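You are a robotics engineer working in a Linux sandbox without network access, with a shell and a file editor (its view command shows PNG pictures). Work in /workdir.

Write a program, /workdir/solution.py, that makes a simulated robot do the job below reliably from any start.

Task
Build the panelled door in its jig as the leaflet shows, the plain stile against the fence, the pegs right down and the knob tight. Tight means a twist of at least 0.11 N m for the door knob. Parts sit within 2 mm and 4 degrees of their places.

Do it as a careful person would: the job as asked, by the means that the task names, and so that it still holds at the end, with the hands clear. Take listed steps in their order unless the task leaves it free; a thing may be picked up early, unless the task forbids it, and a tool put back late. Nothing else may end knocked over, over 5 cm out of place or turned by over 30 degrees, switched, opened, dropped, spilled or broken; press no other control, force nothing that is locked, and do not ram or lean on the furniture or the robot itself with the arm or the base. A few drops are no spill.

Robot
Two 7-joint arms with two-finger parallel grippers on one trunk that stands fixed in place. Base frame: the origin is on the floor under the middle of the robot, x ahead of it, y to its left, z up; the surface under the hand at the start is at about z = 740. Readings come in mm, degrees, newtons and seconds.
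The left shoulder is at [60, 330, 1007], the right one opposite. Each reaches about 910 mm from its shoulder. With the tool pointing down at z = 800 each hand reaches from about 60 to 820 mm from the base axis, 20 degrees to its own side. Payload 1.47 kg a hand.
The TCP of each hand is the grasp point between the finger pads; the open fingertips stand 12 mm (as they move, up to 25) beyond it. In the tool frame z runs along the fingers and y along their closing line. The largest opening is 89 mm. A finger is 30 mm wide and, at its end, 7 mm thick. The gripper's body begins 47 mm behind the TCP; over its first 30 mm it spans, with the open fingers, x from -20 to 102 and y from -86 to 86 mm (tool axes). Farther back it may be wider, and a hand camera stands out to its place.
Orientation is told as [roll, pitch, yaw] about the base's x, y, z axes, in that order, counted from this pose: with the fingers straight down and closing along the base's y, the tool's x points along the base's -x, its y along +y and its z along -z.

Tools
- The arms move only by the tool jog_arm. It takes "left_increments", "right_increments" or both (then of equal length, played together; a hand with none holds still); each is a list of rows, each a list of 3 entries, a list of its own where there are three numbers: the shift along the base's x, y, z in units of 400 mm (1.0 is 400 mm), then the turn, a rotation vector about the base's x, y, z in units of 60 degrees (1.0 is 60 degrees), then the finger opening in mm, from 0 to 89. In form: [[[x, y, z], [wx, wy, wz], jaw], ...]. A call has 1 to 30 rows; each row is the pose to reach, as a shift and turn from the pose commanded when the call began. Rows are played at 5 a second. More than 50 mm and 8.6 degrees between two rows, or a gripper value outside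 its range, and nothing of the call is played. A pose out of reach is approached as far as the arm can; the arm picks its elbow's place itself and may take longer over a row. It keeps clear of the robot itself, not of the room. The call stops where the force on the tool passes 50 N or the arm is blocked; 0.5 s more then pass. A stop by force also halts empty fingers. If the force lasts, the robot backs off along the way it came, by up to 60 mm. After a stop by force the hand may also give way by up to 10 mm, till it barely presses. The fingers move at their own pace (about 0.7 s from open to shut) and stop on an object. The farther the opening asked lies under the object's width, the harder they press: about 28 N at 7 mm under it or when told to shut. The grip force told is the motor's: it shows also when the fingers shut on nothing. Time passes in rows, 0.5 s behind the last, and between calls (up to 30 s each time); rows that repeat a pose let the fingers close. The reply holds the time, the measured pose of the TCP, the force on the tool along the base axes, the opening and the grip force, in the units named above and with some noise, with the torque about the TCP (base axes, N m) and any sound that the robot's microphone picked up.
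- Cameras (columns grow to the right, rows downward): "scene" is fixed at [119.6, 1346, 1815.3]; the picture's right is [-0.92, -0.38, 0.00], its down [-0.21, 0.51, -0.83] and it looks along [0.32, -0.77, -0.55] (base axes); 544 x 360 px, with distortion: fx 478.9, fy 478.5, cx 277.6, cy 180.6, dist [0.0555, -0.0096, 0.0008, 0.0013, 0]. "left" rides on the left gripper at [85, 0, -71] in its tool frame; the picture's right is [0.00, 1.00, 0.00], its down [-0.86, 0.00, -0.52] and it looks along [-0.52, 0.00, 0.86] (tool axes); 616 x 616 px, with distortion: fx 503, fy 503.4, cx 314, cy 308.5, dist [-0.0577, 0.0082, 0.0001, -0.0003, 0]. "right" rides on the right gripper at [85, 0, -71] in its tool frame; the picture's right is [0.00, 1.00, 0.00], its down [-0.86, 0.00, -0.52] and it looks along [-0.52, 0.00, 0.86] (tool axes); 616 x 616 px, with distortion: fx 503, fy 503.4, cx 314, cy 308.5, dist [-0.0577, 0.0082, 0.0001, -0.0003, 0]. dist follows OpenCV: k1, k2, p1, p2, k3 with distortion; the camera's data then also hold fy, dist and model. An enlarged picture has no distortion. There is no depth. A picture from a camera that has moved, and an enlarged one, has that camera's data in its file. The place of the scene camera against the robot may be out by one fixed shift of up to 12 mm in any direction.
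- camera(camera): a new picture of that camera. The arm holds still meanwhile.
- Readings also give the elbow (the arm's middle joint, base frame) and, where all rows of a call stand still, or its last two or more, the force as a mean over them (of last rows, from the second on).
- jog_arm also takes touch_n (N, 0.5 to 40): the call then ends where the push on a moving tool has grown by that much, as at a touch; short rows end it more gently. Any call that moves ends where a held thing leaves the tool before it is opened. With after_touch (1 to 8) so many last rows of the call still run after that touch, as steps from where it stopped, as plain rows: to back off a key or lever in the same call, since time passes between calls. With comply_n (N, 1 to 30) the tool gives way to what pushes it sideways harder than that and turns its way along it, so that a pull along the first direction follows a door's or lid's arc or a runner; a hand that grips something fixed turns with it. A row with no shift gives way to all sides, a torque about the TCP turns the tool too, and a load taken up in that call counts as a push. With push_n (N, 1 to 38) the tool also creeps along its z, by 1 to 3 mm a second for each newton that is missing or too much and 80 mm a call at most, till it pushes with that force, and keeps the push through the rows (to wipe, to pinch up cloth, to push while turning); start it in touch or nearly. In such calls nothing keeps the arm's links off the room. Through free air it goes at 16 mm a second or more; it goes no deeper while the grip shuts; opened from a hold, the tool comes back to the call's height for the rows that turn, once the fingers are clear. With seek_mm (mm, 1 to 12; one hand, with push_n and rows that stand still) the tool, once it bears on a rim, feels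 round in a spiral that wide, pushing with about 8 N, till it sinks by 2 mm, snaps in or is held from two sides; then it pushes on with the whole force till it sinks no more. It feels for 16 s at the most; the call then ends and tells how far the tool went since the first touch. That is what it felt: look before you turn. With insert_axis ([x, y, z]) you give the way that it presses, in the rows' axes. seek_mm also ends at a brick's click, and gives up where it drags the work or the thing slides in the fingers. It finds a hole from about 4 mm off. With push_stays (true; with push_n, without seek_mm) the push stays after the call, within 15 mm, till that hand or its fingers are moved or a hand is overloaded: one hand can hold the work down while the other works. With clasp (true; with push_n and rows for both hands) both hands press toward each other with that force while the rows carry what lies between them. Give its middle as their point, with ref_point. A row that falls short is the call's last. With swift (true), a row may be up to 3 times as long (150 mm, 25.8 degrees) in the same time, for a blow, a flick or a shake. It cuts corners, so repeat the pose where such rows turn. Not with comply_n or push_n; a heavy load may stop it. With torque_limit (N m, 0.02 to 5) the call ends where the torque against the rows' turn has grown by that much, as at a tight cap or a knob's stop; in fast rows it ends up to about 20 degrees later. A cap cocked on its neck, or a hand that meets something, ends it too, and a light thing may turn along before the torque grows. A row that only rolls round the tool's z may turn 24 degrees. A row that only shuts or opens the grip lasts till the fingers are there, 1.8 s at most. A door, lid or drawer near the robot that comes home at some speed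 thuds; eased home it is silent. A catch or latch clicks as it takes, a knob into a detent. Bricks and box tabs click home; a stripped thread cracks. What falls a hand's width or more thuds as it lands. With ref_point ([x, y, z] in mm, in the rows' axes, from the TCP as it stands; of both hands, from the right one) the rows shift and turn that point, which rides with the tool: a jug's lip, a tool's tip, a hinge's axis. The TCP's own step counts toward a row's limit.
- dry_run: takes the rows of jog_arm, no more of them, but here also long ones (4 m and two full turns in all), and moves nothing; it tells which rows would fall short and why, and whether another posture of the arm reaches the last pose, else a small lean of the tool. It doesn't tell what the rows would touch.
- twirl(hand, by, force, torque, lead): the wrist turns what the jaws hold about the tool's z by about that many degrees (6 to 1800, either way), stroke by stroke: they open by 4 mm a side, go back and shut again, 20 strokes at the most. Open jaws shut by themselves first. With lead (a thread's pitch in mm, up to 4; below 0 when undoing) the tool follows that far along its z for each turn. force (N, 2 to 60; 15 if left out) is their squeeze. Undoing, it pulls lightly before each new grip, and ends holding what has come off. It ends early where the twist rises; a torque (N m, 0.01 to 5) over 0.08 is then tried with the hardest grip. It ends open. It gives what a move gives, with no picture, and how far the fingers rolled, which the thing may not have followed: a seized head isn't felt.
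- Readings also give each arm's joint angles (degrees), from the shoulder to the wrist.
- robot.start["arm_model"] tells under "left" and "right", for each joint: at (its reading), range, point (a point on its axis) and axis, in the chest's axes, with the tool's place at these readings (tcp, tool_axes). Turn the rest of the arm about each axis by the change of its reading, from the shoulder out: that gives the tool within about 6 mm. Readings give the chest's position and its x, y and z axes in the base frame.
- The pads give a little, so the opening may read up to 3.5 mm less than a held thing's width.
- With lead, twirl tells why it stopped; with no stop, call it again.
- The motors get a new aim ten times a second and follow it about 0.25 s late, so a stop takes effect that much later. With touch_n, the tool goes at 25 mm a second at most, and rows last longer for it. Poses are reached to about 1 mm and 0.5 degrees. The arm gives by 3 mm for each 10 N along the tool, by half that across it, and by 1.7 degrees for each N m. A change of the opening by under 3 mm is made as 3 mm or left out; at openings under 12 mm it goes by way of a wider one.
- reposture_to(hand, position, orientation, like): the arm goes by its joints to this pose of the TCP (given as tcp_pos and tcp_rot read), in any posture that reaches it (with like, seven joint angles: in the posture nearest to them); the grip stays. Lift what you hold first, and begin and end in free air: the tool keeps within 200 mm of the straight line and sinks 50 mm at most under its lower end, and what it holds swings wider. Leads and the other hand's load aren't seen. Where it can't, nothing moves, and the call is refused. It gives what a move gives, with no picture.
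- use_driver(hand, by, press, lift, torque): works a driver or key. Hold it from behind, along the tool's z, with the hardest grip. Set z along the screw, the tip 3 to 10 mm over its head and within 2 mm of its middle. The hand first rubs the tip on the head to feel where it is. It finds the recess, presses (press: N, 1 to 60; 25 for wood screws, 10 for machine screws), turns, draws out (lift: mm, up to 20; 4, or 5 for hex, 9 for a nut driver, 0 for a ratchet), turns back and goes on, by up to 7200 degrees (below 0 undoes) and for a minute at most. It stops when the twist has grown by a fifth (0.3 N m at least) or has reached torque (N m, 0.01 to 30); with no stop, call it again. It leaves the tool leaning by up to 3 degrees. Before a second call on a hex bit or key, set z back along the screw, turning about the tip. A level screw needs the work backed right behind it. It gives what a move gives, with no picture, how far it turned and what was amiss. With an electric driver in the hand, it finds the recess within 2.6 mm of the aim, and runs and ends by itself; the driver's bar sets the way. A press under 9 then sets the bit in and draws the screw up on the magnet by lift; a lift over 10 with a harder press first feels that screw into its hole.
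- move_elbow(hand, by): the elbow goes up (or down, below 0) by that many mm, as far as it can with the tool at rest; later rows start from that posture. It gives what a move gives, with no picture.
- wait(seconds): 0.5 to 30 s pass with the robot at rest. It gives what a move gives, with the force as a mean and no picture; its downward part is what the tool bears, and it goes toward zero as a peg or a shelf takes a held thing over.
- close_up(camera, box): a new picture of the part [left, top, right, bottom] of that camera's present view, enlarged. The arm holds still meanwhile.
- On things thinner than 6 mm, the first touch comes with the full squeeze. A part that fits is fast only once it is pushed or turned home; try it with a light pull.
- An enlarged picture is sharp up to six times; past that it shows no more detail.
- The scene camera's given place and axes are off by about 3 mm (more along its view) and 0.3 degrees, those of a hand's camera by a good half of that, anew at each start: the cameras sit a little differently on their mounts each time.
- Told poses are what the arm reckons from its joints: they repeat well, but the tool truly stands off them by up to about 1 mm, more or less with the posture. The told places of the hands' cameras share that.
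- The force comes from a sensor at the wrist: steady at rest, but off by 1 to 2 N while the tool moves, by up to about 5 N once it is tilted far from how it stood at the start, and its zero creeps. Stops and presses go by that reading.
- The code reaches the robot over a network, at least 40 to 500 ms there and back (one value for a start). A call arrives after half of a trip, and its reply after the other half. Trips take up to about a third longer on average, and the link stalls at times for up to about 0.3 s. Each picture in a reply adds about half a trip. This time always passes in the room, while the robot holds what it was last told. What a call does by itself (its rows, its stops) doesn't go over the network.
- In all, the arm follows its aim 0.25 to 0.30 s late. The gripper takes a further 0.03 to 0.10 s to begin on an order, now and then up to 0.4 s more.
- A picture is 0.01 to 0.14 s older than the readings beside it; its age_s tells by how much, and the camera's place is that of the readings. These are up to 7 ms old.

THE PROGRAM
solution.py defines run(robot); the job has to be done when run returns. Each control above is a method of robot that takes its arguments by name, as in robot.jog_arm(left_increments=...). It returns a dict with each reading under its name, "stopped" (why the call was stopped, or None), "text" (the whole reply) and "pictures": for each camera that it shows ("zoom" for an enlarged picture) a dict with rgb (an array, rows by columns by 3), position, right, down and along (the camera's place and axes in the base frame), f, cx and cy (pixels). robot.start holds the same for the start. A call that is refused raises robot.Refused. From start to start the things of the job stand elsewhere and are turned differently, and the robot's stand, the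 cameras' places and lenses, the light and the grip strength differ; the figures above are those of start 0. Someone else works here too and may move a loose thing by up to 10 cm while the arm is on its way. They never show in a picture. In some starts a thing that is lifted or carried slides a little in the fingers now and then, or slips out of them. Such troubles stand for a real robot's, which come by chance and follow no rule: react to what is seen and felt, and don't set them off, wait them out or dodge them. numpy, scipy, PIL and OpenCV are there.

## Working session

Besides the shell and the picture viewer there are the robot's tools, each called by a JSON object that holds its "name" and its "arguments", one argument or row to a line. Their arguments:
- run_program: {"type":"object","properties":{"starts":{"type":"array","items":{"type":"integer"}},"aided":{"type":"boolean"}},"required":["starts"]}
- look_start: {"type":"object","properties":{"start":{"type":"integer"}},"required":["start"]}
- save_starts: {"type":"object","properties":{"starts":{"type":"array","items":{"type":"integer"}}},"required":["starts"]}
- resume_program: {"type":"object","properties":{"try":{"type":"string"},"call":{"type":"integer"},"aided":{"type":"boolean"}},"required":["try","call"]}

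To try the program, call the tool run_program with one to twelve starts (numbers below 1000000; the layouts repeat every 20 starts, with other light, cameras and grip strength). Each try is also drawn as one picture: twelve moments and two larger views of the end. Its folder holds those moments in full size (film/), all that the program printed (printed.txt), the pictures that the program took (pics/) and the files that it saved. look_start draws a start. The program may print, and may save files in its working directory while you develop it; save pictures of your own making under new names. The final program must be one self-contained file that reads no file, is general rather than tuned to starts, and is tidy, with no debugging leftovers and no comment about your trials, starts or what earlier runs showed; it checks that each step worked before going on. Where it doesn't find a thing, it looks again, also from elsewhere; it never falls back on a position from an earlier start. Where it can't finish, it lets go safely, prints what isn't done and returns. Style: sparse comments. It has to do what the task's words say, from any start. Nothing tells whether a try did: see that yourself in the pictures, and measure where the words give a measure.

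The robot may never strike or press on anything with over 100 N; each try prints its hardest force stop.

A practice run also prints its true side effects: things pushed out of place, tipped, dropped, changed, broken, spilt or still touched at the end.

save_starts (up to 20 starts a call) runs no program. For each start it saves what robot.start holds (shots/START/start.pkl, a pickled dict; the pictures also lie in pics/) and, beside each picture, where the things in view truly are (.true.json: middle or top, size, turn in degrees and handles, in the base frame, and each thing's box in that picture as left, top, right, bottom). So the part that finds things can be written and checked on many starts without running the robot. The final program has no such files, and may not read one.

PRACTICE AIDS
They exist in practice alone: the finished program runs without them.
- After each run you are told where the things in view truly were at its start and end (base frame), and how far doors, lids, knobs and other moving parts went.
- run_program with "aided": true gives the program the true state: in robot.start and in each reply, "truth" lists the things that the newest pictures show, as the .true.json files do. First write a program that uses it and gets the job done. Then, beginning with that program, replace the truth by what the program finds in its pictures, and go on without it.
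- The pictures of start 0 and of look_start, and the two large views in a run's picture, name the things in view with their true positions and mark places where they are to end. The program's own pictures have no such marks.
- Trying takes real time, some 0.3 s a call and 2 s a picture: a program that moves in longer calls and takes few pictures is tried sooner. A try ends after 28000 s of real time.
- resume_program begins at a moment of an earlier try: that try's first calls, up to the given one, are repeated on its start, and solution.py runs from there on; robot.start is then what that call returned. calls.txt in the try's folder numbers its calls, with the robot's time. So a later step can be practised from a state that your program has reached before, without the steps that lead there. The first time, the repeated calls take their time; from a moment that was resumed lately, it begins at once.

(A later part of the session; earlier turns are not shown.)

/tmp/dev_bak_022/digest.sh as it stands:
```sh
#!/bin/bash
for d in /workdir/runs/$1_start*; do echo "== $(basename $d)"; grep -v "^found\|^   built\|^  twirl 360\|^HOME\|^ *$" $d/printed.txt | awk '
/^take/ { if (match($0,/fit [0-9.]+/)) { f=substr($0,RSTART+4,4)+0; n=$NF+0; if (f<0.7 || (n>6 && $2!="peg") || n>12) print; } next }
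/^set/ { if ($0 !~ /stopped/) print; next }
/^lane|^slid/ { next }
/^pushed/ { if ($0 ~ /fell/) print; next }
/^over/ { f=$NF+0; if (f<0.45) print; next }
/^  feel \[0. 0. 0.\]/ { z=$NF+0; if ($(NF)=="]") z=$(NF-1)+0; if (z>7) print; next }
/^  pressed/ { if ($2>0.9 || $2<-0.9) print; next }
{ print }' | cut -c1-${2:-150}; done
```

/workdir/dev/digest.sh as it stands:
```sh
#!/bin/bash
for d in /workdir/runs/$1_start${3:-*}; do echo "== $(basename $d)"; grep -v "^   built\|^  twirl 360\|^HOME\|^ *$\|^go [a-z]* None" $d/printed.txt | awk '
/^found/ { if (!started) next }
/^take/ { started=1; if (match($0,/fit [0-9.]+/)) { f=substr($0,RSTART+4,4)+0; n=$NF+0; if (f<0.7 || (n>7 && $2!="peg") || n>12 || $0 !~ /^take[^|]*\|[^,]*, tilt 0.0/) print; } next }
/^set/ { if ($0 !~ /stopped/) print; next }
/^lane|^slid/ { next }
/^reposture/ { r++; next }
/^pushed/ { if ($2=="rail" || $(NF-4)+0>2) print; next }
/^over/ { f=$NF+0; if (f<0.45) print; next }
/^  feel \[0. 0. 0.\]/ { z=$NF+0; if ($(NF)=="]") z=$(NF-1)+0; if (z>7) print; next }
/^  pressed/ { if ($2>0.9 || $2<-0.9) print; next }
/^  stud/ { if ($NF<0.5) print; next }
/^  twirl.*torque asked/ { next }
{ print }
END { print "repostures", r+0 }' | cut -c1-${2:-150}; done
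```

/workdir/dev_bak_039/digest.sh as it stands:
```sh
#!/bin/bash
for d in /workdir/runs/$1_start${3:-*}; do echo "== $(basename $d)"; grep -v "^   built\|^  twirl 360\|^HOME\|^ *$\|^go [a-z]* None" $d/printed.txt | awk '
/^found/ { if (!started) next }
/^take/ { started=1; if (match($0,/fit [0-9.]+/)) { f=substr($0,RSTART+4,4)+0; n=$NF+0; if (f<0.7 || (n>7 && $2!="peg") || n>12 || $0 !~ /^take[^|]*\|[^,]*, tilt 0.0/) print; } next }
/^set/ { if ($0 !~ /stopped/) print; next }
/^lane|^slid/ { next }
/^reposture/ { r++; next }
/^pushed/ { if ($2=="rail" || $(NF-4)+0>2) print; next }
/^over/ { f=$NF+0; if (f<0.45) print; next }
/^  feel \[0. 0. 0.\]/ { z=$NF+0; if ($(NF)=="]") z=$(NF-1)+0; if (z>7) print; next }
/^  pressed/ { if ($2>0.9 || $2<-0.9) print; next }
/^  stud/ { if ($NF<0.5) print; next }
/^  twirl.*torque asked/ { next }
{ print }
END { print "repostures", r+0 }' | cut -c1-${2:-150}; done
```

{"name": "run_program", "arguments": {
  "starts": [132,133,134,135,136,137,138,139,140,141,142,143]
}}

```text
start 132: the program ran to its end; ended at 936 s after 329 calls; force stops 0; side effects: none; picture: runs/047_start132/film.png
truly, at the start (base frame, mm): plain stile middle [541.0, 310.0, 749.0], turned -3.0 degrees; knob stile middle [559.0, -130.0, 755.0], turned -162.0 degrees; muntin middle [639.0, -381.0, 749.0], turned 41.0 degrees; door rail middle [632.0, 380.0, 749.0], turned -87.0 degrees; door panel middle [644.0, 549.0, 748.0], turned 43.0 degrees; door rail middle [382.0, 69.0, 749.0], turned 177.0 degrees; door panel middle [597.0, -255.0, 748.0], turned -3.0 degrees; walnut peg middle [602.0, 426.0, 760.0], turned 158.0 degrees; walnut peg middle [430.0, 470.0, 764.0], turned -90.0 degrees; walnut peg middle [430.0,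 430.0, 764.0], turned -90.0 degrees; walnut peg middle [430.0, 390.0, 764.0], turned -90.0 degrees; door knob middle [422.0, -255.0, 754.0], turned -119.0 degrees
truly, at the end (base frame, mm): plain stile middle [635.0, 99.0, 761.0], turned -90.0 degrees; knob stile middle [475.0, 100.0, 767.0], turned 90.0 degrees; muntin middle [555.0, 99.0, 761.0], turned 90.0 degrees; door rail middle [555.0, 210.0, 761.0], turned 90.0 degrees; door panel middle [516.0, 99.0, 760.0], turned -90.0 degrees; door rail middle [555.0, -11.0, 761.0], turned -90.0 degrees; door panel middle [593.0, 99.0, 760.0], turned 90.0 degrees; walnut peg middle [480.0, -9.0, 772.0], turned 102.0 degrees; walnut peg middle [630.0, -10.0, 772.0], turned -147.0 degrees; walnut peg middle [630.0, 208.0, 772.0], turned -123.0 degrees; walnut peg middle [480.0, 209.0, 772.0], turned -123.0 degrees; door knob middle [473.0, 100.0, 784.0], turned -87.0 degrees; leaflet middle [870.0, 149.0, 873.0], turned -82.0 degrees
-480.0, 1040.0 | yaw -150.0, tilt 0.0) [-125.9, 48.1, 125.4, 123.0, -37.0, 89.6, -18.9]
go right None (534.1, 100.2, 1004.4 | yaw 180.0, tilt 16.2) [-102.7, -29.4, 138.2, 83.1, 9.6, 62.0, 37.7]
   built plain stile [ 0.2 -0.4 -0. ] 0.98
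   built rail [ 0.4 -0.4  0. ] 1.00
   built rail [ 0.4 -0.7 -0.2] 1.00
   built knob stile [ 0.5 -0.2 -0. ] 0.99
square [ 0.5 -0.2 -0.  -0.5]
The door is built.

start 133: the program ran to its end; ended at 789 s after 303 calls; force stops 0; side effects: none; picture: runs/047_start133/film.png
truly, at the start (base frame, mm): plain stile middle [525.0, 260.0, 749.0], turned 9.0 degrees; knob stile middle [655.0, -154.0, 755.0], turned -1.0 degrees; muntin middle [629.0, -458.0, 749.0], turned 122.0 degrees; door rail middle [575.0, 349.0, 749.0], turned 91.0 degrees; door panel middle [659.0, 444.0, 748.0], turned 3.0 degrees; door rail middle [604.0, -221.0, 749.0], turned -91.0 degrees; door panel middle [548.0, -311.0, 748.0], turned -5.0 degrees; walnut peg middle [430.0, 460.0, 764.0], turned -90.0 degrees; walnut peg middle [430.0, 420.0, 764.0], turned -90.0 degrees; walnut peg middle [430.0, 380.0, 764.0], turned -90.0 degrees; walnut peg middle [430.0, 340.0, 764.0], turned -90.0 degrees; door knob middle [405.0, -192.0, 754.0], turned 83.0 degrees
truly, at the end (base frame, mm): plain stile middle [635.0, 49.0, 761.0], turned -90.0 degrees; knob stile middle [475.0, 50.0, 767.0], turned 90.0 degrees; muntin middle [556.0, 50.0, 761.0], turned -90.0 degrees; door rail middle [555.0, 160.0, 761.0], turned 90.0 degrees; door panel middle [594.0, 50.0, 760.0], turned -90.0 degrees; door rail middle [555.0, -60.0, 761.0], turned -90.0 degrees; door panel middle [517.0, 50.0, 760.0], turned 90.0 degrees; walnut peg middle [480.0, -59.0, 772.0], turned -147.0 degrees; walnut peg middle [630.0, 158.0, 772.0], turned -123.0 degrees; walnut peg middle [480.0, 159.0, 772.0], turned -124.0 degrees; walnut peg middle [630.0, -60.0, 772.0], turned -123.0 degrees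; door knob middle [473.0, 50.0, 784.0], turned 114.0 degrees; leaflet middle [845.0, 152.0, 873.0], turned -80.0 degrees
.0) [8.8, 18.0, 27.7, 129.2, -14.2, 35.4, 47.0]
pushed knob stile left -0.1 [-0.4  0.1  0.6]
go left None (534.0, 50.7, 1004.4 | yaw 180.0, tilt 16.2) [7.1, 4.4, 26.9, 110.3, -13.5, 52.5, 40.5]
   built plain stile [ 0.   1.6 -0. ] 0.94
   built rail [ 0.2  0.2 -0. ] 1.00
   built rail [ 0.1 -0.3 -0.1] 1.00
   built knob stile [ 0.1  0.3 -0. ] 1.00
square [ 0.1  0.3 -0.  -0.1]
The door is built.

start 134: the program ran to its end; ended at 1402 s after 982 calls; force stops 0; side effects: none; picture: runs/047_start134/film.png
truly, at the start (base frame, mm): plain stile middle [551.0, 320.0, 749.0], turned 0.0 degrees; knob stile middle [535.0, -117.0, 755.0], turned 4.0 degrees; muntin middle [556.0, -404.0, 749.0], turned -39.0 degrees; door rail middle [561.0, 396.0, 749.0], turned 98.0 degrees; door panel middle [587.0, 540.0, 748.0], turned 143.0 degrees; door rail middle [535.0, -185.0, 749.0], turned -90.0 degrees; door panel middle [540.0, -266.0, 748.0], turned 0.0 degrees; walnut peg middle [343.0, 592.0, 760.0], turned -166.0 degrees; walnut peg middle [380.0, 470.0, 764.0], turned -90.0 degrees; walnut peg middle [380.0, 430.0, 764.0], turned -90.0 degrees; walnut peg middle [380.0, 390.0, 764.0], turned -90.0 degrees; door knob middle [340.0, -276.0, 754.0], turned 7.0 degrees
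truly, at the end (base frame, mm): plain stile middle [585.0, 100.0, 761.0], turned 90.0 degrees; knob stile middle [535.0, -117.0, 755.0], turned 4.0 degrees; muntin middle [556.0, -404.0, 749.0], turned -39.0 degrees; door rail middle [474.0, 209.0, 761.0], turned 90.0 degrees; door panel middle [587.0, 540.0, 748.0], turned 143.0 degrees; walnut peg middle [343.0, 592.0, 760.0], turned -166.0 degrees; walnut peg middle [380.0, 470.0, 764.0], turned -90.0 degrees; walnut peg middle [380.0, 430.0, 764.0], turned -90.0 degrees; walnut peg middle [380.0, 390.0, 764.0], turned -90.0 degrees; door knob middle [340.0, -276.0, 754.0], turned 7.0 degrees; leaflet middle [824.0, 159.0, 873.0], turned -81.0 degrees
.02
  caught -123.7 -123.7 [-9.   1.   6.1] 0.01
  caught -123.9 -123.8 [-9.1 -1.3  5.9] -0.05
  caught -123.6 -123.5 [-7.2 -2.1  2.7] -0.13
  caught -123.6 -123.5 [-9.1  0.7  3.3] 0.05
slid rail -127.8 [-1.1 -1.7  2.6]
Trying again: the rail does not slide in.
Not finished: the rail does not slide in. Not done: rail, rail, panel, muntin, panel, knob stile, peg, peg, peg, peg, knob, squaring up.

start 135: the program ran to its end; ended at 736 s after 273 calls; force stops 0; side effects: none; picture: runs/047_start135/film.png
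truly, at the start (base frame, mm): plain stile middle [649.0, 302.0, 749.0], turned 5.0 degrees; knob stile middle [606.0, -112.0, 755.0], turned -2.0 degrees; muntin middle [783.0, -384.0, 749.0], turned -156.0 degrees; door rail middle [769.0, 377.0, 749.0], turned 94.0 degrees; door panel middle [762.0, 482.0, 748.0], turned -4.0 degrees; door rail middle [685.0, -185.0, 749.0], turned -90.0 degrees; door panel middle [710.0, -252.0, 748.0], turned -1.0 degrees; walnut peg middle [530.0, 510.0, 764.0], turned -90.0 degrees; walnut peg middle [530.0, 470.0, 764.0], turned -90.0 degrees; walnut peg middle [530.0, 430.0, 764.0], turned -90.0 degrees; walnut peg middle [530.0, 390.0, 764.0], turned -90.0 degrees; door knob middle [551.0, -206.0, 754.0], turned 151.0 degrees
truly, at the end (base frame, mm): plain stile middle [735.0, 100.0, 761.0], turned -90.0 degrees; knob stile middle [575.0, 100.0, 767.0], turned 90.0 degrees; muntin middle [655.0, 100.0, 761.0], turned -90.0 degrees; door rail middle [655.0, 210.0, 761.0], turned 90.0 degrees; door panel middle [616.0, 99.0, 760.0], turned -90.0 degrees; door rail middle [655.0, -10.0, 761.0], turned -90.0 degrees; door panel middle [694.0, 100.0, 760.0], turned 90.0 degrees; walnut peg middle [730.0, 209.0, 772.0], turned -122.0 degrees; walnut peg middle [580.0, -9.0, 772.0], turned -146.0 degrees; walnut peg middle [580.0, 209.0, 772.0], turned -123.0 degrees; walnut peg middle [731.0, -9.0, 772.0], turned -124.0 degrees; door knob middle [573.0, 100.0, 784.0], turned -177.0 degrees
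7.2]
  twirl 1.0 the twist at the wrist rose to the torque asked for [ 0.1  0.3 36.9]
  knob 0.7
go right None (591.9, 100.7, 1069.1 | yaw 180.0, tilt 26.2) [43.4, 27.2, 1.5, 71.4, -21.0, 63.6, 51.3]
   built plain stile [0.5 2.2 0. ] 0.83
   built rail [0.3 0.2 0.1] 1.00
   built rail [-0.2 -0.1 -0.1] 1.00
   built knob stile [ 0.1 -0.1  0.1] 1.00
square [ 0.1 -0.1  0.1  0.1]
The door is built.

start 136: the program ran to its end; ended at 874 s after 305 calls; force stops 0; side effects: none; picture: runs/047_start136/film.png
truly, at the start (base frame, mm): plain stile middle [478.0, 206.0, 749.0], turned 2.0 degrees; knob stile middle [545.0, -197.0, 755.0], turned 0.0 degrees; muntin middle [579.0, -488.0, 749.0], turned 138.0 degrees; door rail middle [522.0, 288.0, 749.0], turned 98.0 degrees; door panel middle [530.0, 396.0, 748.0], turned -13.0 degrees; door rail middle [545.0, -263.0, 749.0], turned -86.0 degrees; door panel middle [531.0, -362.0, 748.0], turned 4.0 degrees; walnut peg middle [380.0, 410.0, 764.0], turned -90.0 degrees; walnut peg middle [380.0, 370.0, 764.0], turned -90.0 degrees; walnut peg middle [380.0, 330.0, 764.0], turned -90.0 degrees; walnut peg middle [380.0, 290.0, 764.0], turned -90.0 degrees; door knob middle [334.0, -219.0, 754.0], turned -114.0 degrees
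truly, at the end (base frame, mm): plain stile middle [585.0, 0.0, 761.0], turned -90.0 degrees; knob stile middle [425.0, 0.0, 767.0], turned 90.0 degrees; muntin middle [505.0, -1.0, 761.0], turned -90.0 degrees; door rail middle [505.0, 110.0, 761.0], turned 90.0 degrees; door panel middle [544.0, 0.0, 760.0], turned -90.0 degrees; door rail middle [505.0, -110.0, 761.0], turned -90.0 degrees; door panel middle [466.0, 0.0, 760.0], turned 90.0 degrees; walnut peg middle [430.0, -109.0, 772.0], turned -146.0 degrees; walnut peg middle [580.0, 109.0, 772.0], turned -123.0 degrees; walnut peg middle [430.0, 109.0, 772.0], turned -123.0 degrees; walnut peg middle [580.0, -109.0, 772.0], turned -123.0 degrees; door knob middle [423.0, 0.0, 784.0], turned -83.0 degrees; leaflet middle [774.0, 135.0, 873.0], turned -84.0 degrees
19.7, 17.4, 25.7, 129.5, -12.9, 35.5, 55.0]
pushed knob stile left -0.2 [-14.1   2.9   4.5]
go left None (484.3, -1.2, 1004.4 | yaw 180.0, tilt 16.2) [17.4, 3.3, 25.0, 111.2, -15.1, 54.6, 49.7]
   built plain stile [-0.   1.4  0. ] 0.95
   built rail [ 0.2 -0.3  0. ] 1.00
   built rail [ 0.5 -0.9 -0. ] 1.00
   built knob stile [ 0.1 -0.9  0. ] 1.00
square [ 0.1 -0.9  0.  -0.6]
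The door is built.

start 137: the program ran to its end; ended at 888 s after 376 calls; force stops 0; side effects: none; picture: runs/047_start137/film.png
truly, at the start (base frame, mm): plain stile middle [643.0, 214.0, 749.0], turned -180.0 degrees; knob stile middle [690.0, -213.0, 755.0], turned 2.0 degrees; muntin middle [692.0, -497.0, 749.0], turned -154.0 degrees; door rail middle [476.0, 447.0, 749.0], turned -169.0 degrees; door panel middle [793.0, 340.0, 748.0], turned 169.0 degrees; door rail middle [592.0, -283.0, 749.0], turned -82.0 degrees; door panel middle [703.0, -369.0, 748.0], turned 4.0 degrees; walnut peg middle [702.0, 486.0, 760.0], turned 153.0 degrees; walnut peg middle [530.0, 370.0, 764.0], turned -90.0 degrees; walnut peg middle [530.0, 330.0, 764.0], turned -90.0 degrees; walnut peg middle [530.0, 290.0, 764.0], turned -90.0 degrees
truly, at the end (base frame, mm): plain stile middle [735.0, 1.0, 761.0], turned -90.0 degrees; knob stile middle [575.0, 0.0, 767.0], turned 90.0 degrees; muntin middle [655.0, 1.0, 761.0], turned -90.0 degrees; door rail middle [655.0, 111.0, 761.0], turned 90.0 degrees; door panel middle [616.0, 1.0, 760.0], turned 90.0 degrees; door rail middle [655.0, -109.0, 761.0], turned -90.0 degrees; door panel middle [693.0, 1.0, 760.0], turned 90.0 degrees; walnut peg middle [730.0, 110.0, 772.0], turned 124.0 degrees; walnut peg middle [580.0, 109.0, 772.0], turned -123.0 degrees; walnut peg middle [580.0, -109.0, 772.0], turned -123.0 degrees; walnut peg middle [730.0, -108.0, 772.0], turned -123.0 degrees; door knob middle [573.0, 0.0, 784.0], turned 22.0 degrees; leaflet middle [957.0, 10.0, 873.0], turned -87.0 degrees
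 [29.2, 33.5, 6.2, 101.4, -4.6, 45.4, 37.7]
pushed knob stile right 0.1 [-15.2  -3.2   6.1]
go right None (634.1, -0.5, 1004.4 | yaw 180.0, tilt 16.2) [30.4, 27.0, 2.8, 79.0, -11.4, 61.0, 37.2]
   built plain stile [ 0.1  1.5 -0. ] 0.93
   built rail [ 0.4  1.  -0. ] 1.00
   built rail [-1.6  1.4 -0.1] 0.99
   built knob stile [ 0.9  0.9 -0.1] 0.99
square [ 0.9  0.9 -0.1  1.2]
The door is built.

start 138: the program ran to its end; ended at 745 s after 311 calls; force stops 0; side effects: none; picture: runs/047_start138/film.png
truly, at the start (base frame, mm): plain stile middle [637.0, 206.0, 749.0], turned -8.0 degrees; knob stile middle [593.0, -197.0, 755.0], turned 4.0 degrees; muntin middle [686.0, -489.0, 749.0], turned -142.0 degrees; door rail middle [650.0, 320.0, 749.0], turned 93.0 degrees; door panel middle [642.0, 404.0, 748.0], turned -6.0 degrees; door rail middle [611.0, -269.0, 749.0], turned -86.0 degrees; door panel middle [657.0, -354.0, 748.0], turned 0.0 degrees; walnut peg middle [453.0, 455.0, 760.0], turned 136.0 degrees; walnut peg middle [480.0, 370.0, 764.0], turned -90.0 degrees; walnut peg middle [480.0, 330.0, 764.0], turned -90.0 degrees; walnut peg middle [480.0, 290.0, 764.0], turned -90.0 degrees; door knob middle [461.0, -331.0, 754.0], turned 151.0 degrees
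truly, at the end (base frame, mm): plain stile middle [685.0, -1.0, 761.0], turned -90.0 degrees; knob stile middle [525.0, 0.0, 767.0], turned 90.0 degrees; muntin middle [605.0, -1.0, 761.0], turned -90.0 degrees; door rail middle [605.0, 110.0, 761.0], turned 90.0 degrees; door panel middle [643.0, 0.0, 760.0], turned -90.0 degrees; door rail middle [605.0, -111.0, 761.0], turned -90.0 degrees; door panel middle [566.0, -1.0, 760.0], turned 90.0 degrees; walnut peg middle [530.0, -109.0, 772.0], turned 79.0 degrees; walnut peg middle [680.0, 108.0, 772.0], turned -123.0 degrees; walnut peg middle [530.0, 109.0, 772.0], turned -123.0 degrees; walnut peg middle [680.0, -110.0, 772.0], turned -124.0 degrees; door knob middle [523.0, 0.0, 784.0], turned -179.0 degrees; leaflet middle [895.0, 48.0, 873.0], turned -92.0 degrees
0.0) [31.7, 27.0, 6.8, 112.2, -4.8, 41.3, 41.6]
pushed knob stile right 0.2 [-1.7 -0.4  0.6]
go right None (584.3, 0.9, 1004.4 | yaw 180.0, tilt 16.2) [31.7, 18.0, 3.9, 91.9, -12.1, 57.3, 40.8]
   built plain stile [-0.1 -0.4 -0. ] 0.93
   built rail [ 0.3 -0.3  0. ] 1.00
   built rail [ 0.2 -0.8 -0.2] 1.00
   built knob stile [ 0.2 -0.1  0. ] 1.00
square [ 0.2 -0.1  0.  -0.5]
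The door is built.

start 139: the program ran to its end; ended at 1257 s after 831 calls; force stops 0; side effects: none; picture: runs/047_start139/film.png
truly, at the start (base frame, mm): plain stile middle [604.0, 254.0, 749.0], turned -8.0 degrees; knob stile middle [595.0, -156.0, 755.0], turned -2.0 degrees; muntin middle [560.0, -467.0, 749.0], turned 5.0 degrees; door rail middle [620.0, 335.0, 749.0], turned 90.0 degrees; door panel middle [671.0, 456.0, 748.0], turned 160.0 degrees; door rail middle [589.0, -231.0, 749.0], turned 83.0 degrees; door panel middle [573.0, -328.0, 748.0], turned -4.0 degrees; walnut peg middle [449.0, 519.0, 760.0], turned -62.0 degrees; walnut peg middle [485.0, 456.0, 745.0], turned 38.0 degrees; walnut peg middle [430.0, 380.0, 764.0], turned -90.0 degrees; walnut peg middle [367.0, 264.0, 760.0], turned 23.0 degrees; door knob middle [412.0, -160.0, 754.0], turned -160.0 degrees
truly, at the end (base frame, mm): plain stile middle [635.0, 49.0, 761.0], turned 90.0 degrees; knob stile middle [595.0, -156.0, 755.0], turned -2.0 degrees; muntin middle [560.0, -467.0, 749.0], turned 5.0 degrees; door rail middle [524.0, 160.0, 761.0], turned 90.0 degrees; door panel middle [671.0, 456.0, 748.0], turned 160.0 degrees; door rail middle [589.0, -231.0, 749.0], turned 83.0 degrees; door panel middle [573.0, -328.0, 748.0], turned -4.0 degrees; walnut peg middle [449.0, 519.0, 760.0], turned -62.0 degrees; walnut peg middle [485.0, 456.0, 745.0], turned 38.0 degrees; walnut peg middle [367.0, 264.0, 760.0], turned 23.0 degrees; leaflet middle [867.0, -43.0, 873.0], turned -87.0 degrees
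5] 0.05
  caught -121.8 -120.9 [-5.6  0.7  3.5] 0.04
  caught -120.7 -120.4 [-5.3  1.1  4.1] 0.06
  caught -120.4 -119.4 [-3.6 -0.7  0.6] -0.02
  caught -118.2 -117.9 [-5.6  0.8  3.8] 0.05
slid rail -122.5 [1.5 1.  3.2]
Trying again: the rail does not slide in.
Not finished: the rail does not slide in. Not done: rail, rail, panel, muntin, panel, knob stile, peg, peg, peg, peg, knob, squaring up.

start 140: the program ran to its end; ended at 862 s after 371 calls; force stops 0; side effects: none; picture: runs/047_start140/film.png
truly, at the start (base frame, mm): plain stile middle [640.0, 216.0, 749.0], turned -7.0 degrees; knob stile middle [631.0, -198.0, 755.0], turned 2.0 degrees; muntin middle [703.0, -523.0, 749.0], turned -157.0 degrees; door rail middle [685.0, 285.0, 749.0], turned 90.0 degrees; door panel middle [749.0, 373.0, 748.0], turned 8.0 degrees; door rail middle [710.0, -272.0, 749.0], turned -81.0 degrees; door panel middle [813.0, -363.0, 748.0], turned -179.0 degrees; walnut peg middle [620.0, 382.0, 760.0], turned 33.0 degrees; walnut peg middle [530.0, 370.0, 764.0], turned -90.0 degrees; walnut peg middle [530.0, 330.0, 764.0], turned -90.0 degrees; walnut peg middle [530.0, 290.0, 764.0], turned -90.0 degrees; door knob middle [493.0, -260.0, 754.0], turned 19.0 degrees
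truly, at the end (base frame, mm): plain stile middle [735.0, 0.0, 761.0], turned -90.0 degrees; knob stile middle [575.0, 0.0, 767.0], turned 90.0 degrees; muntin middle [655.0, -1.0, 761.0], turned -90.0 degrees; door rail middle [655.0, 110.0, 761.0], turned 90.0 degrees; door panel middle [694.0, 0.0, 760.0], turned -90.0 degrees; door rail middle [655.0, -110.0, 761.0], turned -90.0 degrees; door panel middle [617.0, -1.0, 760.0], turned -90.0 degrees; walnut peg middle [730.0, 109.0, 772.0], turned 11.0 degrees; walnut peg middle [580.0, 109.0, 772.0], turned -123.0 degrees; walnut peg middle [580.0, -109.0, 772.0], turned -123.0 degrees; walnut peg middle [730.0, -109.0, 772.0], turned -124.0 degrees; door knob middle [573.0, 0.0, 784.0], turned 50.0 degrees; leaflet middle [940.0, 93.0, 873.0], turned -98.0 degrees
0.0) [28.4, 33.3, 7.3, 101.8, -5.2, 45.3, 38.1]
pushed knob stile right 0.3 [-1.4  0.3 -0.2]
go right None (633.4, 0.9, 1004.4 | yaw 180.0, tilt 16.2) [29.7, 26.7, 3.8, 79.4, -11.7, 60.5, 37.4]
   built plain stile [-0.1  1.4 -0. ] 0.94
   built rail [ 0.7 -0.  -0.1] 1.00
   built rail [-1.3  0.1 -0. ] 0.99
   built knob stile [ 0.6  0.1 -0.1] 1.00
square [ 0.6  0.1 -0.1  0. ]
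The door is built.

start 141: the program ran to its end; ended at 912 s after 356 calls; force stops 0; side effects: none; picture: runs/047_start141/film.png
truly, at the start (base frame, mm): plain stile middle [441.0, 111.0, 749.0], turned -179.0 degrees; knob stile middle [508.0, -320.0, 755.0], turned -8.0 degrees; muntin middle [513.0, -574.0, 749.0], turned -6.0 degrees; door rail middle [568.0, 183.0, 749.0], turned -99.0 degrees; door panel middle [565.0, 282.0, 748.0], turned 1.0 degrees; door rail middle [333.0, -197.0, 749.0], turned 180.0 degrees; door panel middle [442.0, -454.0, 748.0], turned -10.0 degrees; walnut peg middle [372.0, 383.0, 760.0], turned -36.0 degrees; walnut peg middle [380.0, 270.0, 764.0], turned -90.0 degrees; walnut peg middle [380.0, 230.0, 764.0], turned -90.0 degrees; walnut peg middle [380.0, 190.0, 764.0], turned -90.0 degrees; door knob middle [320.0, -369.0, 754.0], turned 135.0 degrees; leaflet middle [776.0, -180.0, 873.0], turned -95.0 degrees
truly, at the end (base frame, mm): plain stile middle [585.0, -100.0, 761.0], turned -90.0 degrees; knob stile middle [425.0, -99.0, 767.0], turned 90.0 degrees; muntin middle [505.0, -100.0, 761.0], turned 90.0 degrees; door rail middle [505.0, 11.0, 761.0], turned 90.0 degrees; door panel middle [544.0, -100.0, 760.0], turned -90.0 degrees; door rail middle [505.0, -209.0, 761.0], turned -90.0 degrees; door panel middle [466.0, -100.0, 760.0], turned 90.0 degrees; walnut peg middle [430.0, -208.0, 772.0], turned -101.0 degrees; walnut peg middle [430.0, 10.0, 772.0], turned -124.0 degrees; walnut peg middle [580.0, -209.0, 772.0], turned -147.0 degrees; walnut peg middle [580.0, 10.0, 772.0], turned -123.0 degrees; door knob middle [423.0, -99.0, 784.0], turned 165.0 degrees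; leaflet middle [776.0, -180.0, 873.0], turned -95.0 degrees
, -21.5, 14.1, 125.3, 5.4, 75.7, -58.9] [-127.7, 45.7, 126.0, 123.1, -35.6, 88.4, -20.5]
go right None (539.0, -125.9, 999.1 | yaw -30.0, tilt 26.2) [-34.2, 58.7, 88.4, 77.9, -33.1, 101.3, -101.6]
   built plain stile [0.2 0.2 0. ] 0.90
   built rail [-0.8  0.9  0. ] 1.00
   built rail [-3.4 -0.2 -0.2] 0.88
   built knob stile [-0.4  0.4 -0.1] 1.00
square [-0.4  0.4 -0.1  0.3]
The door is built.

start 142: the program ran to its end; ended at 771 s after 313 calls; force stops 0; side effects: none; picture: runs/047_start142/film.png
truly, at the start (base frame, mm): plain stile middle [620.0, 257.0, 749.0], turned -179.0 degrees; knob stile middle [578.0, -153.0, 755.0], turned -6.0 degrees; muntin middle [659.0, -419.0, 749.0], turned 179.0 degrees; door rail middle [613.0, 352.0, 749.0], turned 81.0 degrees; door panel middle [687.0, 481.0, 748.0], turned 166.0 degrees; door rail middle [655.0, -233.0, 749.0], turned -92.0 degrees; door panel middle [640.0, -316.0, 748.0], turned 0.0 degrees; walnut peg middle [556.0, 537.0, 760.0], turned -125.0 degrees; walnut peg middle [480.0, 420.0, 764.0], turned -90.0 degrees; walnut peg middle [480.0, 380.0, 764.0], turned -90.0 degrees; walnut peg middle [480.0, 340.0, 764.0], turned -90.0 degrees; door knob middle [490.0, -267.0, 754.0], turned 59.0 degrees
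truly, at the end (base frame, mm): plain stile middle [685.0, 50.0, 761.0], turned -90.0 degrees; knob stile middle [525.0, 51.0, 767.0], turned 90.0 degrees; muntin middle [605.0, 51.0, 761.0], turned -90.0 degrees; door rail middle [605.0, 160.0, 761.0], turned 90.0 degrees; door panel middle [644.0, 50.0, 760.0], turned 90.0 degrees; door rail middle [605.0, -59.0, 761.0], turned -90.0 degrees; door panel middle [566.0, 51.0, 760.0], turned 90.0 degrees; walnut peg middle [530.0, -58.0, 772.0], turned 169.0 degrees; walnut peg middle [680.0, 159.0, 772.0], turned -123.0 degrees; walnut peg middle [530.0, 160.0, 772.0], turned -124.0 degrees; walnut peg middle [680.0, -59.0, 772.0], turned -123.0 degrees; door knob middle [523.0, 51.0, 784.0], turned 89.0 degrees; leaflet middle [896.0, -49.0, 873.0], turned -101.0 degrees
400.0, -480.0, 1040.0 | yaw -150.0, tilt 0.0) [-122.4, 52.2, 124.8, 122.7, -40.2, 92.3, -16.1]
go right None (584.8, 50.0, 1004.4 | yaw 180.0, tilt 16.2) [-101.6, -34.5, 125.5, 82.7, 21.4, 62.0, 24.9]
   built plain stile [ 0.  -0.3  0. ] 0.85
   built rail [ 0.4  0.4 -0.1] 1.00
   built rail [ 0.   0.3 -0.3] 1.00
   built knob stile [0.3 0.7 0. ] 1.00
square [0.3 0.7 0.  0.3]
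The door is built.

start 143: the program ran to its end; ended at 937 s after 342 calls; force stops 0; side effects: none; picture: runs/047_start143/film.png
truly, at the start (base frame, mm): plain stile middle [390.0, 200.0, 749.0], turned 179.0 degrees; knob stile middle [433.0, -242.0, 755.0], turned -2.0 degrees; muntin middle [473.0, -437.0, 749.0], turned 174.0 degrees; door rail middle [558.0, 302.0, 749.0], turned -103.0 degrees; door panel middle [505.0, 413.0, 748.0], turned 10.0 degrees; door rail middle [483.0, -540.0, 749.0], turned 104.0 degrees; door panel middle [485.0, -341.0, 748.0], turned 176.0 degrees; walnut peg middle [268.0, 364.0, 760.0], turned -128.0 degrees; walnut peg middle [358.0, 381.0, 760.0], turned -47.0 degrees; walnut peg middle [330.0, 330.0, 764.0], turned -90.0 degrees; walnut peg middle [381.0, 277.0, 760.0], turned 4.0 degrees; door knob middle [339.0, -350.0, 754.0], turned 38.0 degrees; leaflet middle [734.0, -134.0, 873.0], turned -83.0 degrees
truly, at the end (base frame, mm): plain stile middle [535.0, 0.0, 761.0], turned -90.0 degrees; knob stile middle [375.0, 0.0, 767.0], turned 90.0 degrees; muntin middle [455.0, 0.0, 761.0], turned -90.0 degrees; door rail middle [455.0, -110.0, 761.0], turned -90.0 degrees; door panel middle [493.0, 0.0, 760.0], turned -90.0 degrees; door rail middle [455.0, 110.0, 761.0], turned 90.0 degrees; door panel middle [416.0, 1.0, 760.0], turned -90.0 degrees; walnut peg middle [380.0, 109.0, 772.0], turned -147.0 degrees; walnut peg middle [530.0, 109.0, 772.0], turned -79.0 degrees; walnut peg middle [380.0, -108.0, 772.0], turned -146.0 degrees; walnut peg middle [530.0, -109.0, 772.0], turned -34.0 degrees; door knob middle [373.0, 0.0, 784.0], turned 101.0 degrees; leaflet middle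 [734.0, -134.0, 873.0], turned -83.0 degrees
5, -20.9, 4.8, 125.5, 1.8, 75.3, -55.5] [-129.8, 44.1, 126.5, 123.3, -34.0, 87.1, -21.9]
go right None (485.8, -26.0, 999.1 | yaw -30.0, tilt 26.2) [-27.7, 53.6, 86.1, 85.2, -27.4, 91.3, -93.5]
   built plain stile [ 0.3  0.2 -0. ] 0.98
   built rail [ 1.8  0.3 -0.1] 0.99
   built rail [-0.   0.5 -0.2] 1.00
   built knob stile [ 0.6  0.5 -0.1] 1.00
square [ 0.6  0.5 -0.1  0.4]
The door is built.
```

```bash
cd /workdir; ls runs | tail -15; wc -l dev/s*.py; dev/digest.sh 047 200 134 | head -80
```

```text
044_start121
045_start121
046_start131
047_start132
047_start133
047_start134
047_start135
047_start136
047_start137
047_start138
047_start139
047_start140
047_start141
047_start142
047_start143
  106 dev/s0_head.py
  162 dev/s1_shapes.py
  263 dev/s2_vision.py
  286 dev/s2b_find.py
  180 dev/s3_arm.py
  510 dev/s4_bench.py
  425 dev/s5_door.py
   21 dev/sheet.py
    6 dev/sub.py
 1959 total
== 047_start134
gone plain stile (583.6, 99.3, 752.0 | yaw -90.3, tilt 0.0) 0.12
found plain stile (446.6, 83.6, 752.0 | yaw 87.7, tilt 0.0) 0.52
Trying again: the plain stile has moved.
  caught -125.0 -124.9 [-8.1 -1.5  8.9] 0.02
  caught -124.6 -124.5 [-10.    0.4  10.3] 0.14
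  caught -124.4 -124.4 [-8.4  0.3  7.3] -0.20
  caught -124.1 -123.8 [-8.8 -0.2  8. ] 0.14
  caught -124.2 -124.0 [-10.4  -1.4   6.5] 0.03
  caught -123.9 -123.9 [-7.2 -1.4  2. ] 0.01
  caught -123.7 -123.1 [-6.3 -1.3  5.6] 0.03
  caught -123.2 -122.8 [-8.1  1.   5.5] 0.12
  caught -123.3 -123.0 [-7.7  0.1  6.5] -0.17
  caught -123.0 -122.7 [-7.1  1.5  6. ] 0.12
Trying again: the rail does not slide in.
  caught -124.7 -124.6 [-8.5  0.   7.1] -0.05
  caught -124.4 -124.4 [-8.5 -0.6  6.8] 0.13
  caught -124.5 -124.4 [-9.4 -0.5  8. ] 0.08
  caught -124.3 -124.3 [-9.7 -0.5  7.6] 0.05
  caught -124.1 -124.0 [-8.8  1.4  7.8] 0.07
  caught -124.3 -124.1 [-5.7 -0.2  5.8] 0.07
  caught -124.2 -123.9 [-7.3 -0.8  4.8] 0.03
  caught -124.0 -123.7 [-8.6  2.5  5.4] 0.07
  caught -123.8 -123.7 [-9.2 -0.9  6.5] 0.04
  caught -123.7 -123.7 [-6.3 -2.5  2.5] 0.01
Trying again: the rail does not slide in.
  caught -124.5 -124.4 [-8.1  1.6  8.9] 0.03
  caught -124.3 -124.1 [-7.9 -2.   7.6] 0.08
  caught -124.1 -124.0 [-8.4  0.8  7.6] -0.14
  caught -124.0 -123.7 [-9.1  2.8  8.6] -0.01
  caught -124.2 -123.8 [-5.2 -0.7  4.3] -0.00
  caught -123.8 -123.7 [-7.   0.5  4.1] 0.05
  caught -123.3 -123.6 [-6.9 -2.1  4. ] 0.04
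  caught -123.6 -123.2 [-6.1  0.1  4.3] 0.06
  caught -123.4 -123.2 [-8.1  1.8  5.5] 0.04
  caught -123.4 -123.0 [-7.1  0.3  4.2] 0.23
Trying again: the rail does not slide in.
  caught -124.7 -124.6 [-8.5 -1.1  8.4] 0.21
  caught -124.3 -124.3 [-8.6 -1.3  9. ] 0.03
  caught -124.4 -124.2 [-8.1  0.   6.9] 0.23
  caught -124.1 -124.0 [-8.1  0.3  6.2] 0.02
  caught -124.2 -123.9 [-8.1 -2.2  4. ] 0.02
  caught -123.9 -123.7 [-8.9 -0.9  7.8] 0.15
  caught -124.1 -123.5 [-8.   0.5  4.8] -0.10
  caught -123.7 -123.6 [-5.6 -0.2  1.6] 0.03
  caught -123.5 -123.4 [-8.2 -0.3  4.2] 0.12
  caught -123.3 -123.2 [-8.8  0.   7.1] -0.06
Trying again: the rail does not slide in.
  caught -124.6 -124.5 [-6.8  0.1  5.8] 0.06
  caught -124.7 -124.7 [-8.8 -0.8  7.6] 0.09
  caught -124.5 -124.4 [-9.1 -0.4  7.5] -0.05
  caught -124.5 -124.3 [-7.9  1.4  8.6] 0.01
  caught -124.3 -124.1 [-7.  -0.1  4.4] 0.17
  caught -124.4 -124.1 [-6.7 -1.5  3.4] -0.06
  caught -124.0 -123.8 [-8.2 -1.3  5.8] 0.06
  caught -124.0 -123.7 [-7.4  0.6  5. ] 0.01
  caught -123.7 -123.6 [-7.9  0.6  4.6] 0.02
  caught -123.6 -123.3 [-8.6 -1.   7.2] 0.09
Trying again: the rail does not slide in.
  caught -124.7 -124.3 [-6.7 -1.7  6.9] -0.06
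  caught -124.7 -124.6 [-8.6  1.8  8.6] 0.19
  caught -124.2 -124.2 [-6.1 -1.   6.3] 0.08
  caught -124.0 -123.8 [-8.1  1.3  8.1] 0.08
  caught -123.7 -123.8 [-7.8 -1.1  4.7] 0.12
  caught -123.5 -123.5 [-7.1  0.6  4.8] 0.07
  caught -123.3 -123.3 [-9.   2.   4.3] 0.07
  caught -123.2 -123.1 [-8.2  1.1  7.1] 0.10
  caught -123.0 -122.9 [-8.9 -2.7  6.6] 0.13
  caught -122.8 -122.8 [-9.   1.5  7.2] -0.02
Trying again: the rail does not slide in.
  caught -124.4 -124.3 [-8.  -1.   7.2] 0.08
  caught -124.5 -124.4 [-8.3  2.1  7.2] -0.02
  caught -124.2 -124.1 [-8.7 -1.9  6.2] -0.08
  caught -124.3 -124.2 [-9.7  1.4  7.5] -0.06
  caught -123.9 -123.8 [-8.4 -0.4  5. ] 0.10
  caught -123.8 -123.6 [-8.1 -0.7  4.9] -0.02
  caught -123.5 -123.4 [-8.6  2.3  4.7] 0.06
  caught -123.4 -123.1 [-7.9  1.4  6.7] 0.04
  caught -123.2 -122.8 [-8.9  1.   5.8] 0.08
  caught -122.9 -122.8 [-7.5 -1.1  3.3] 0.06
```

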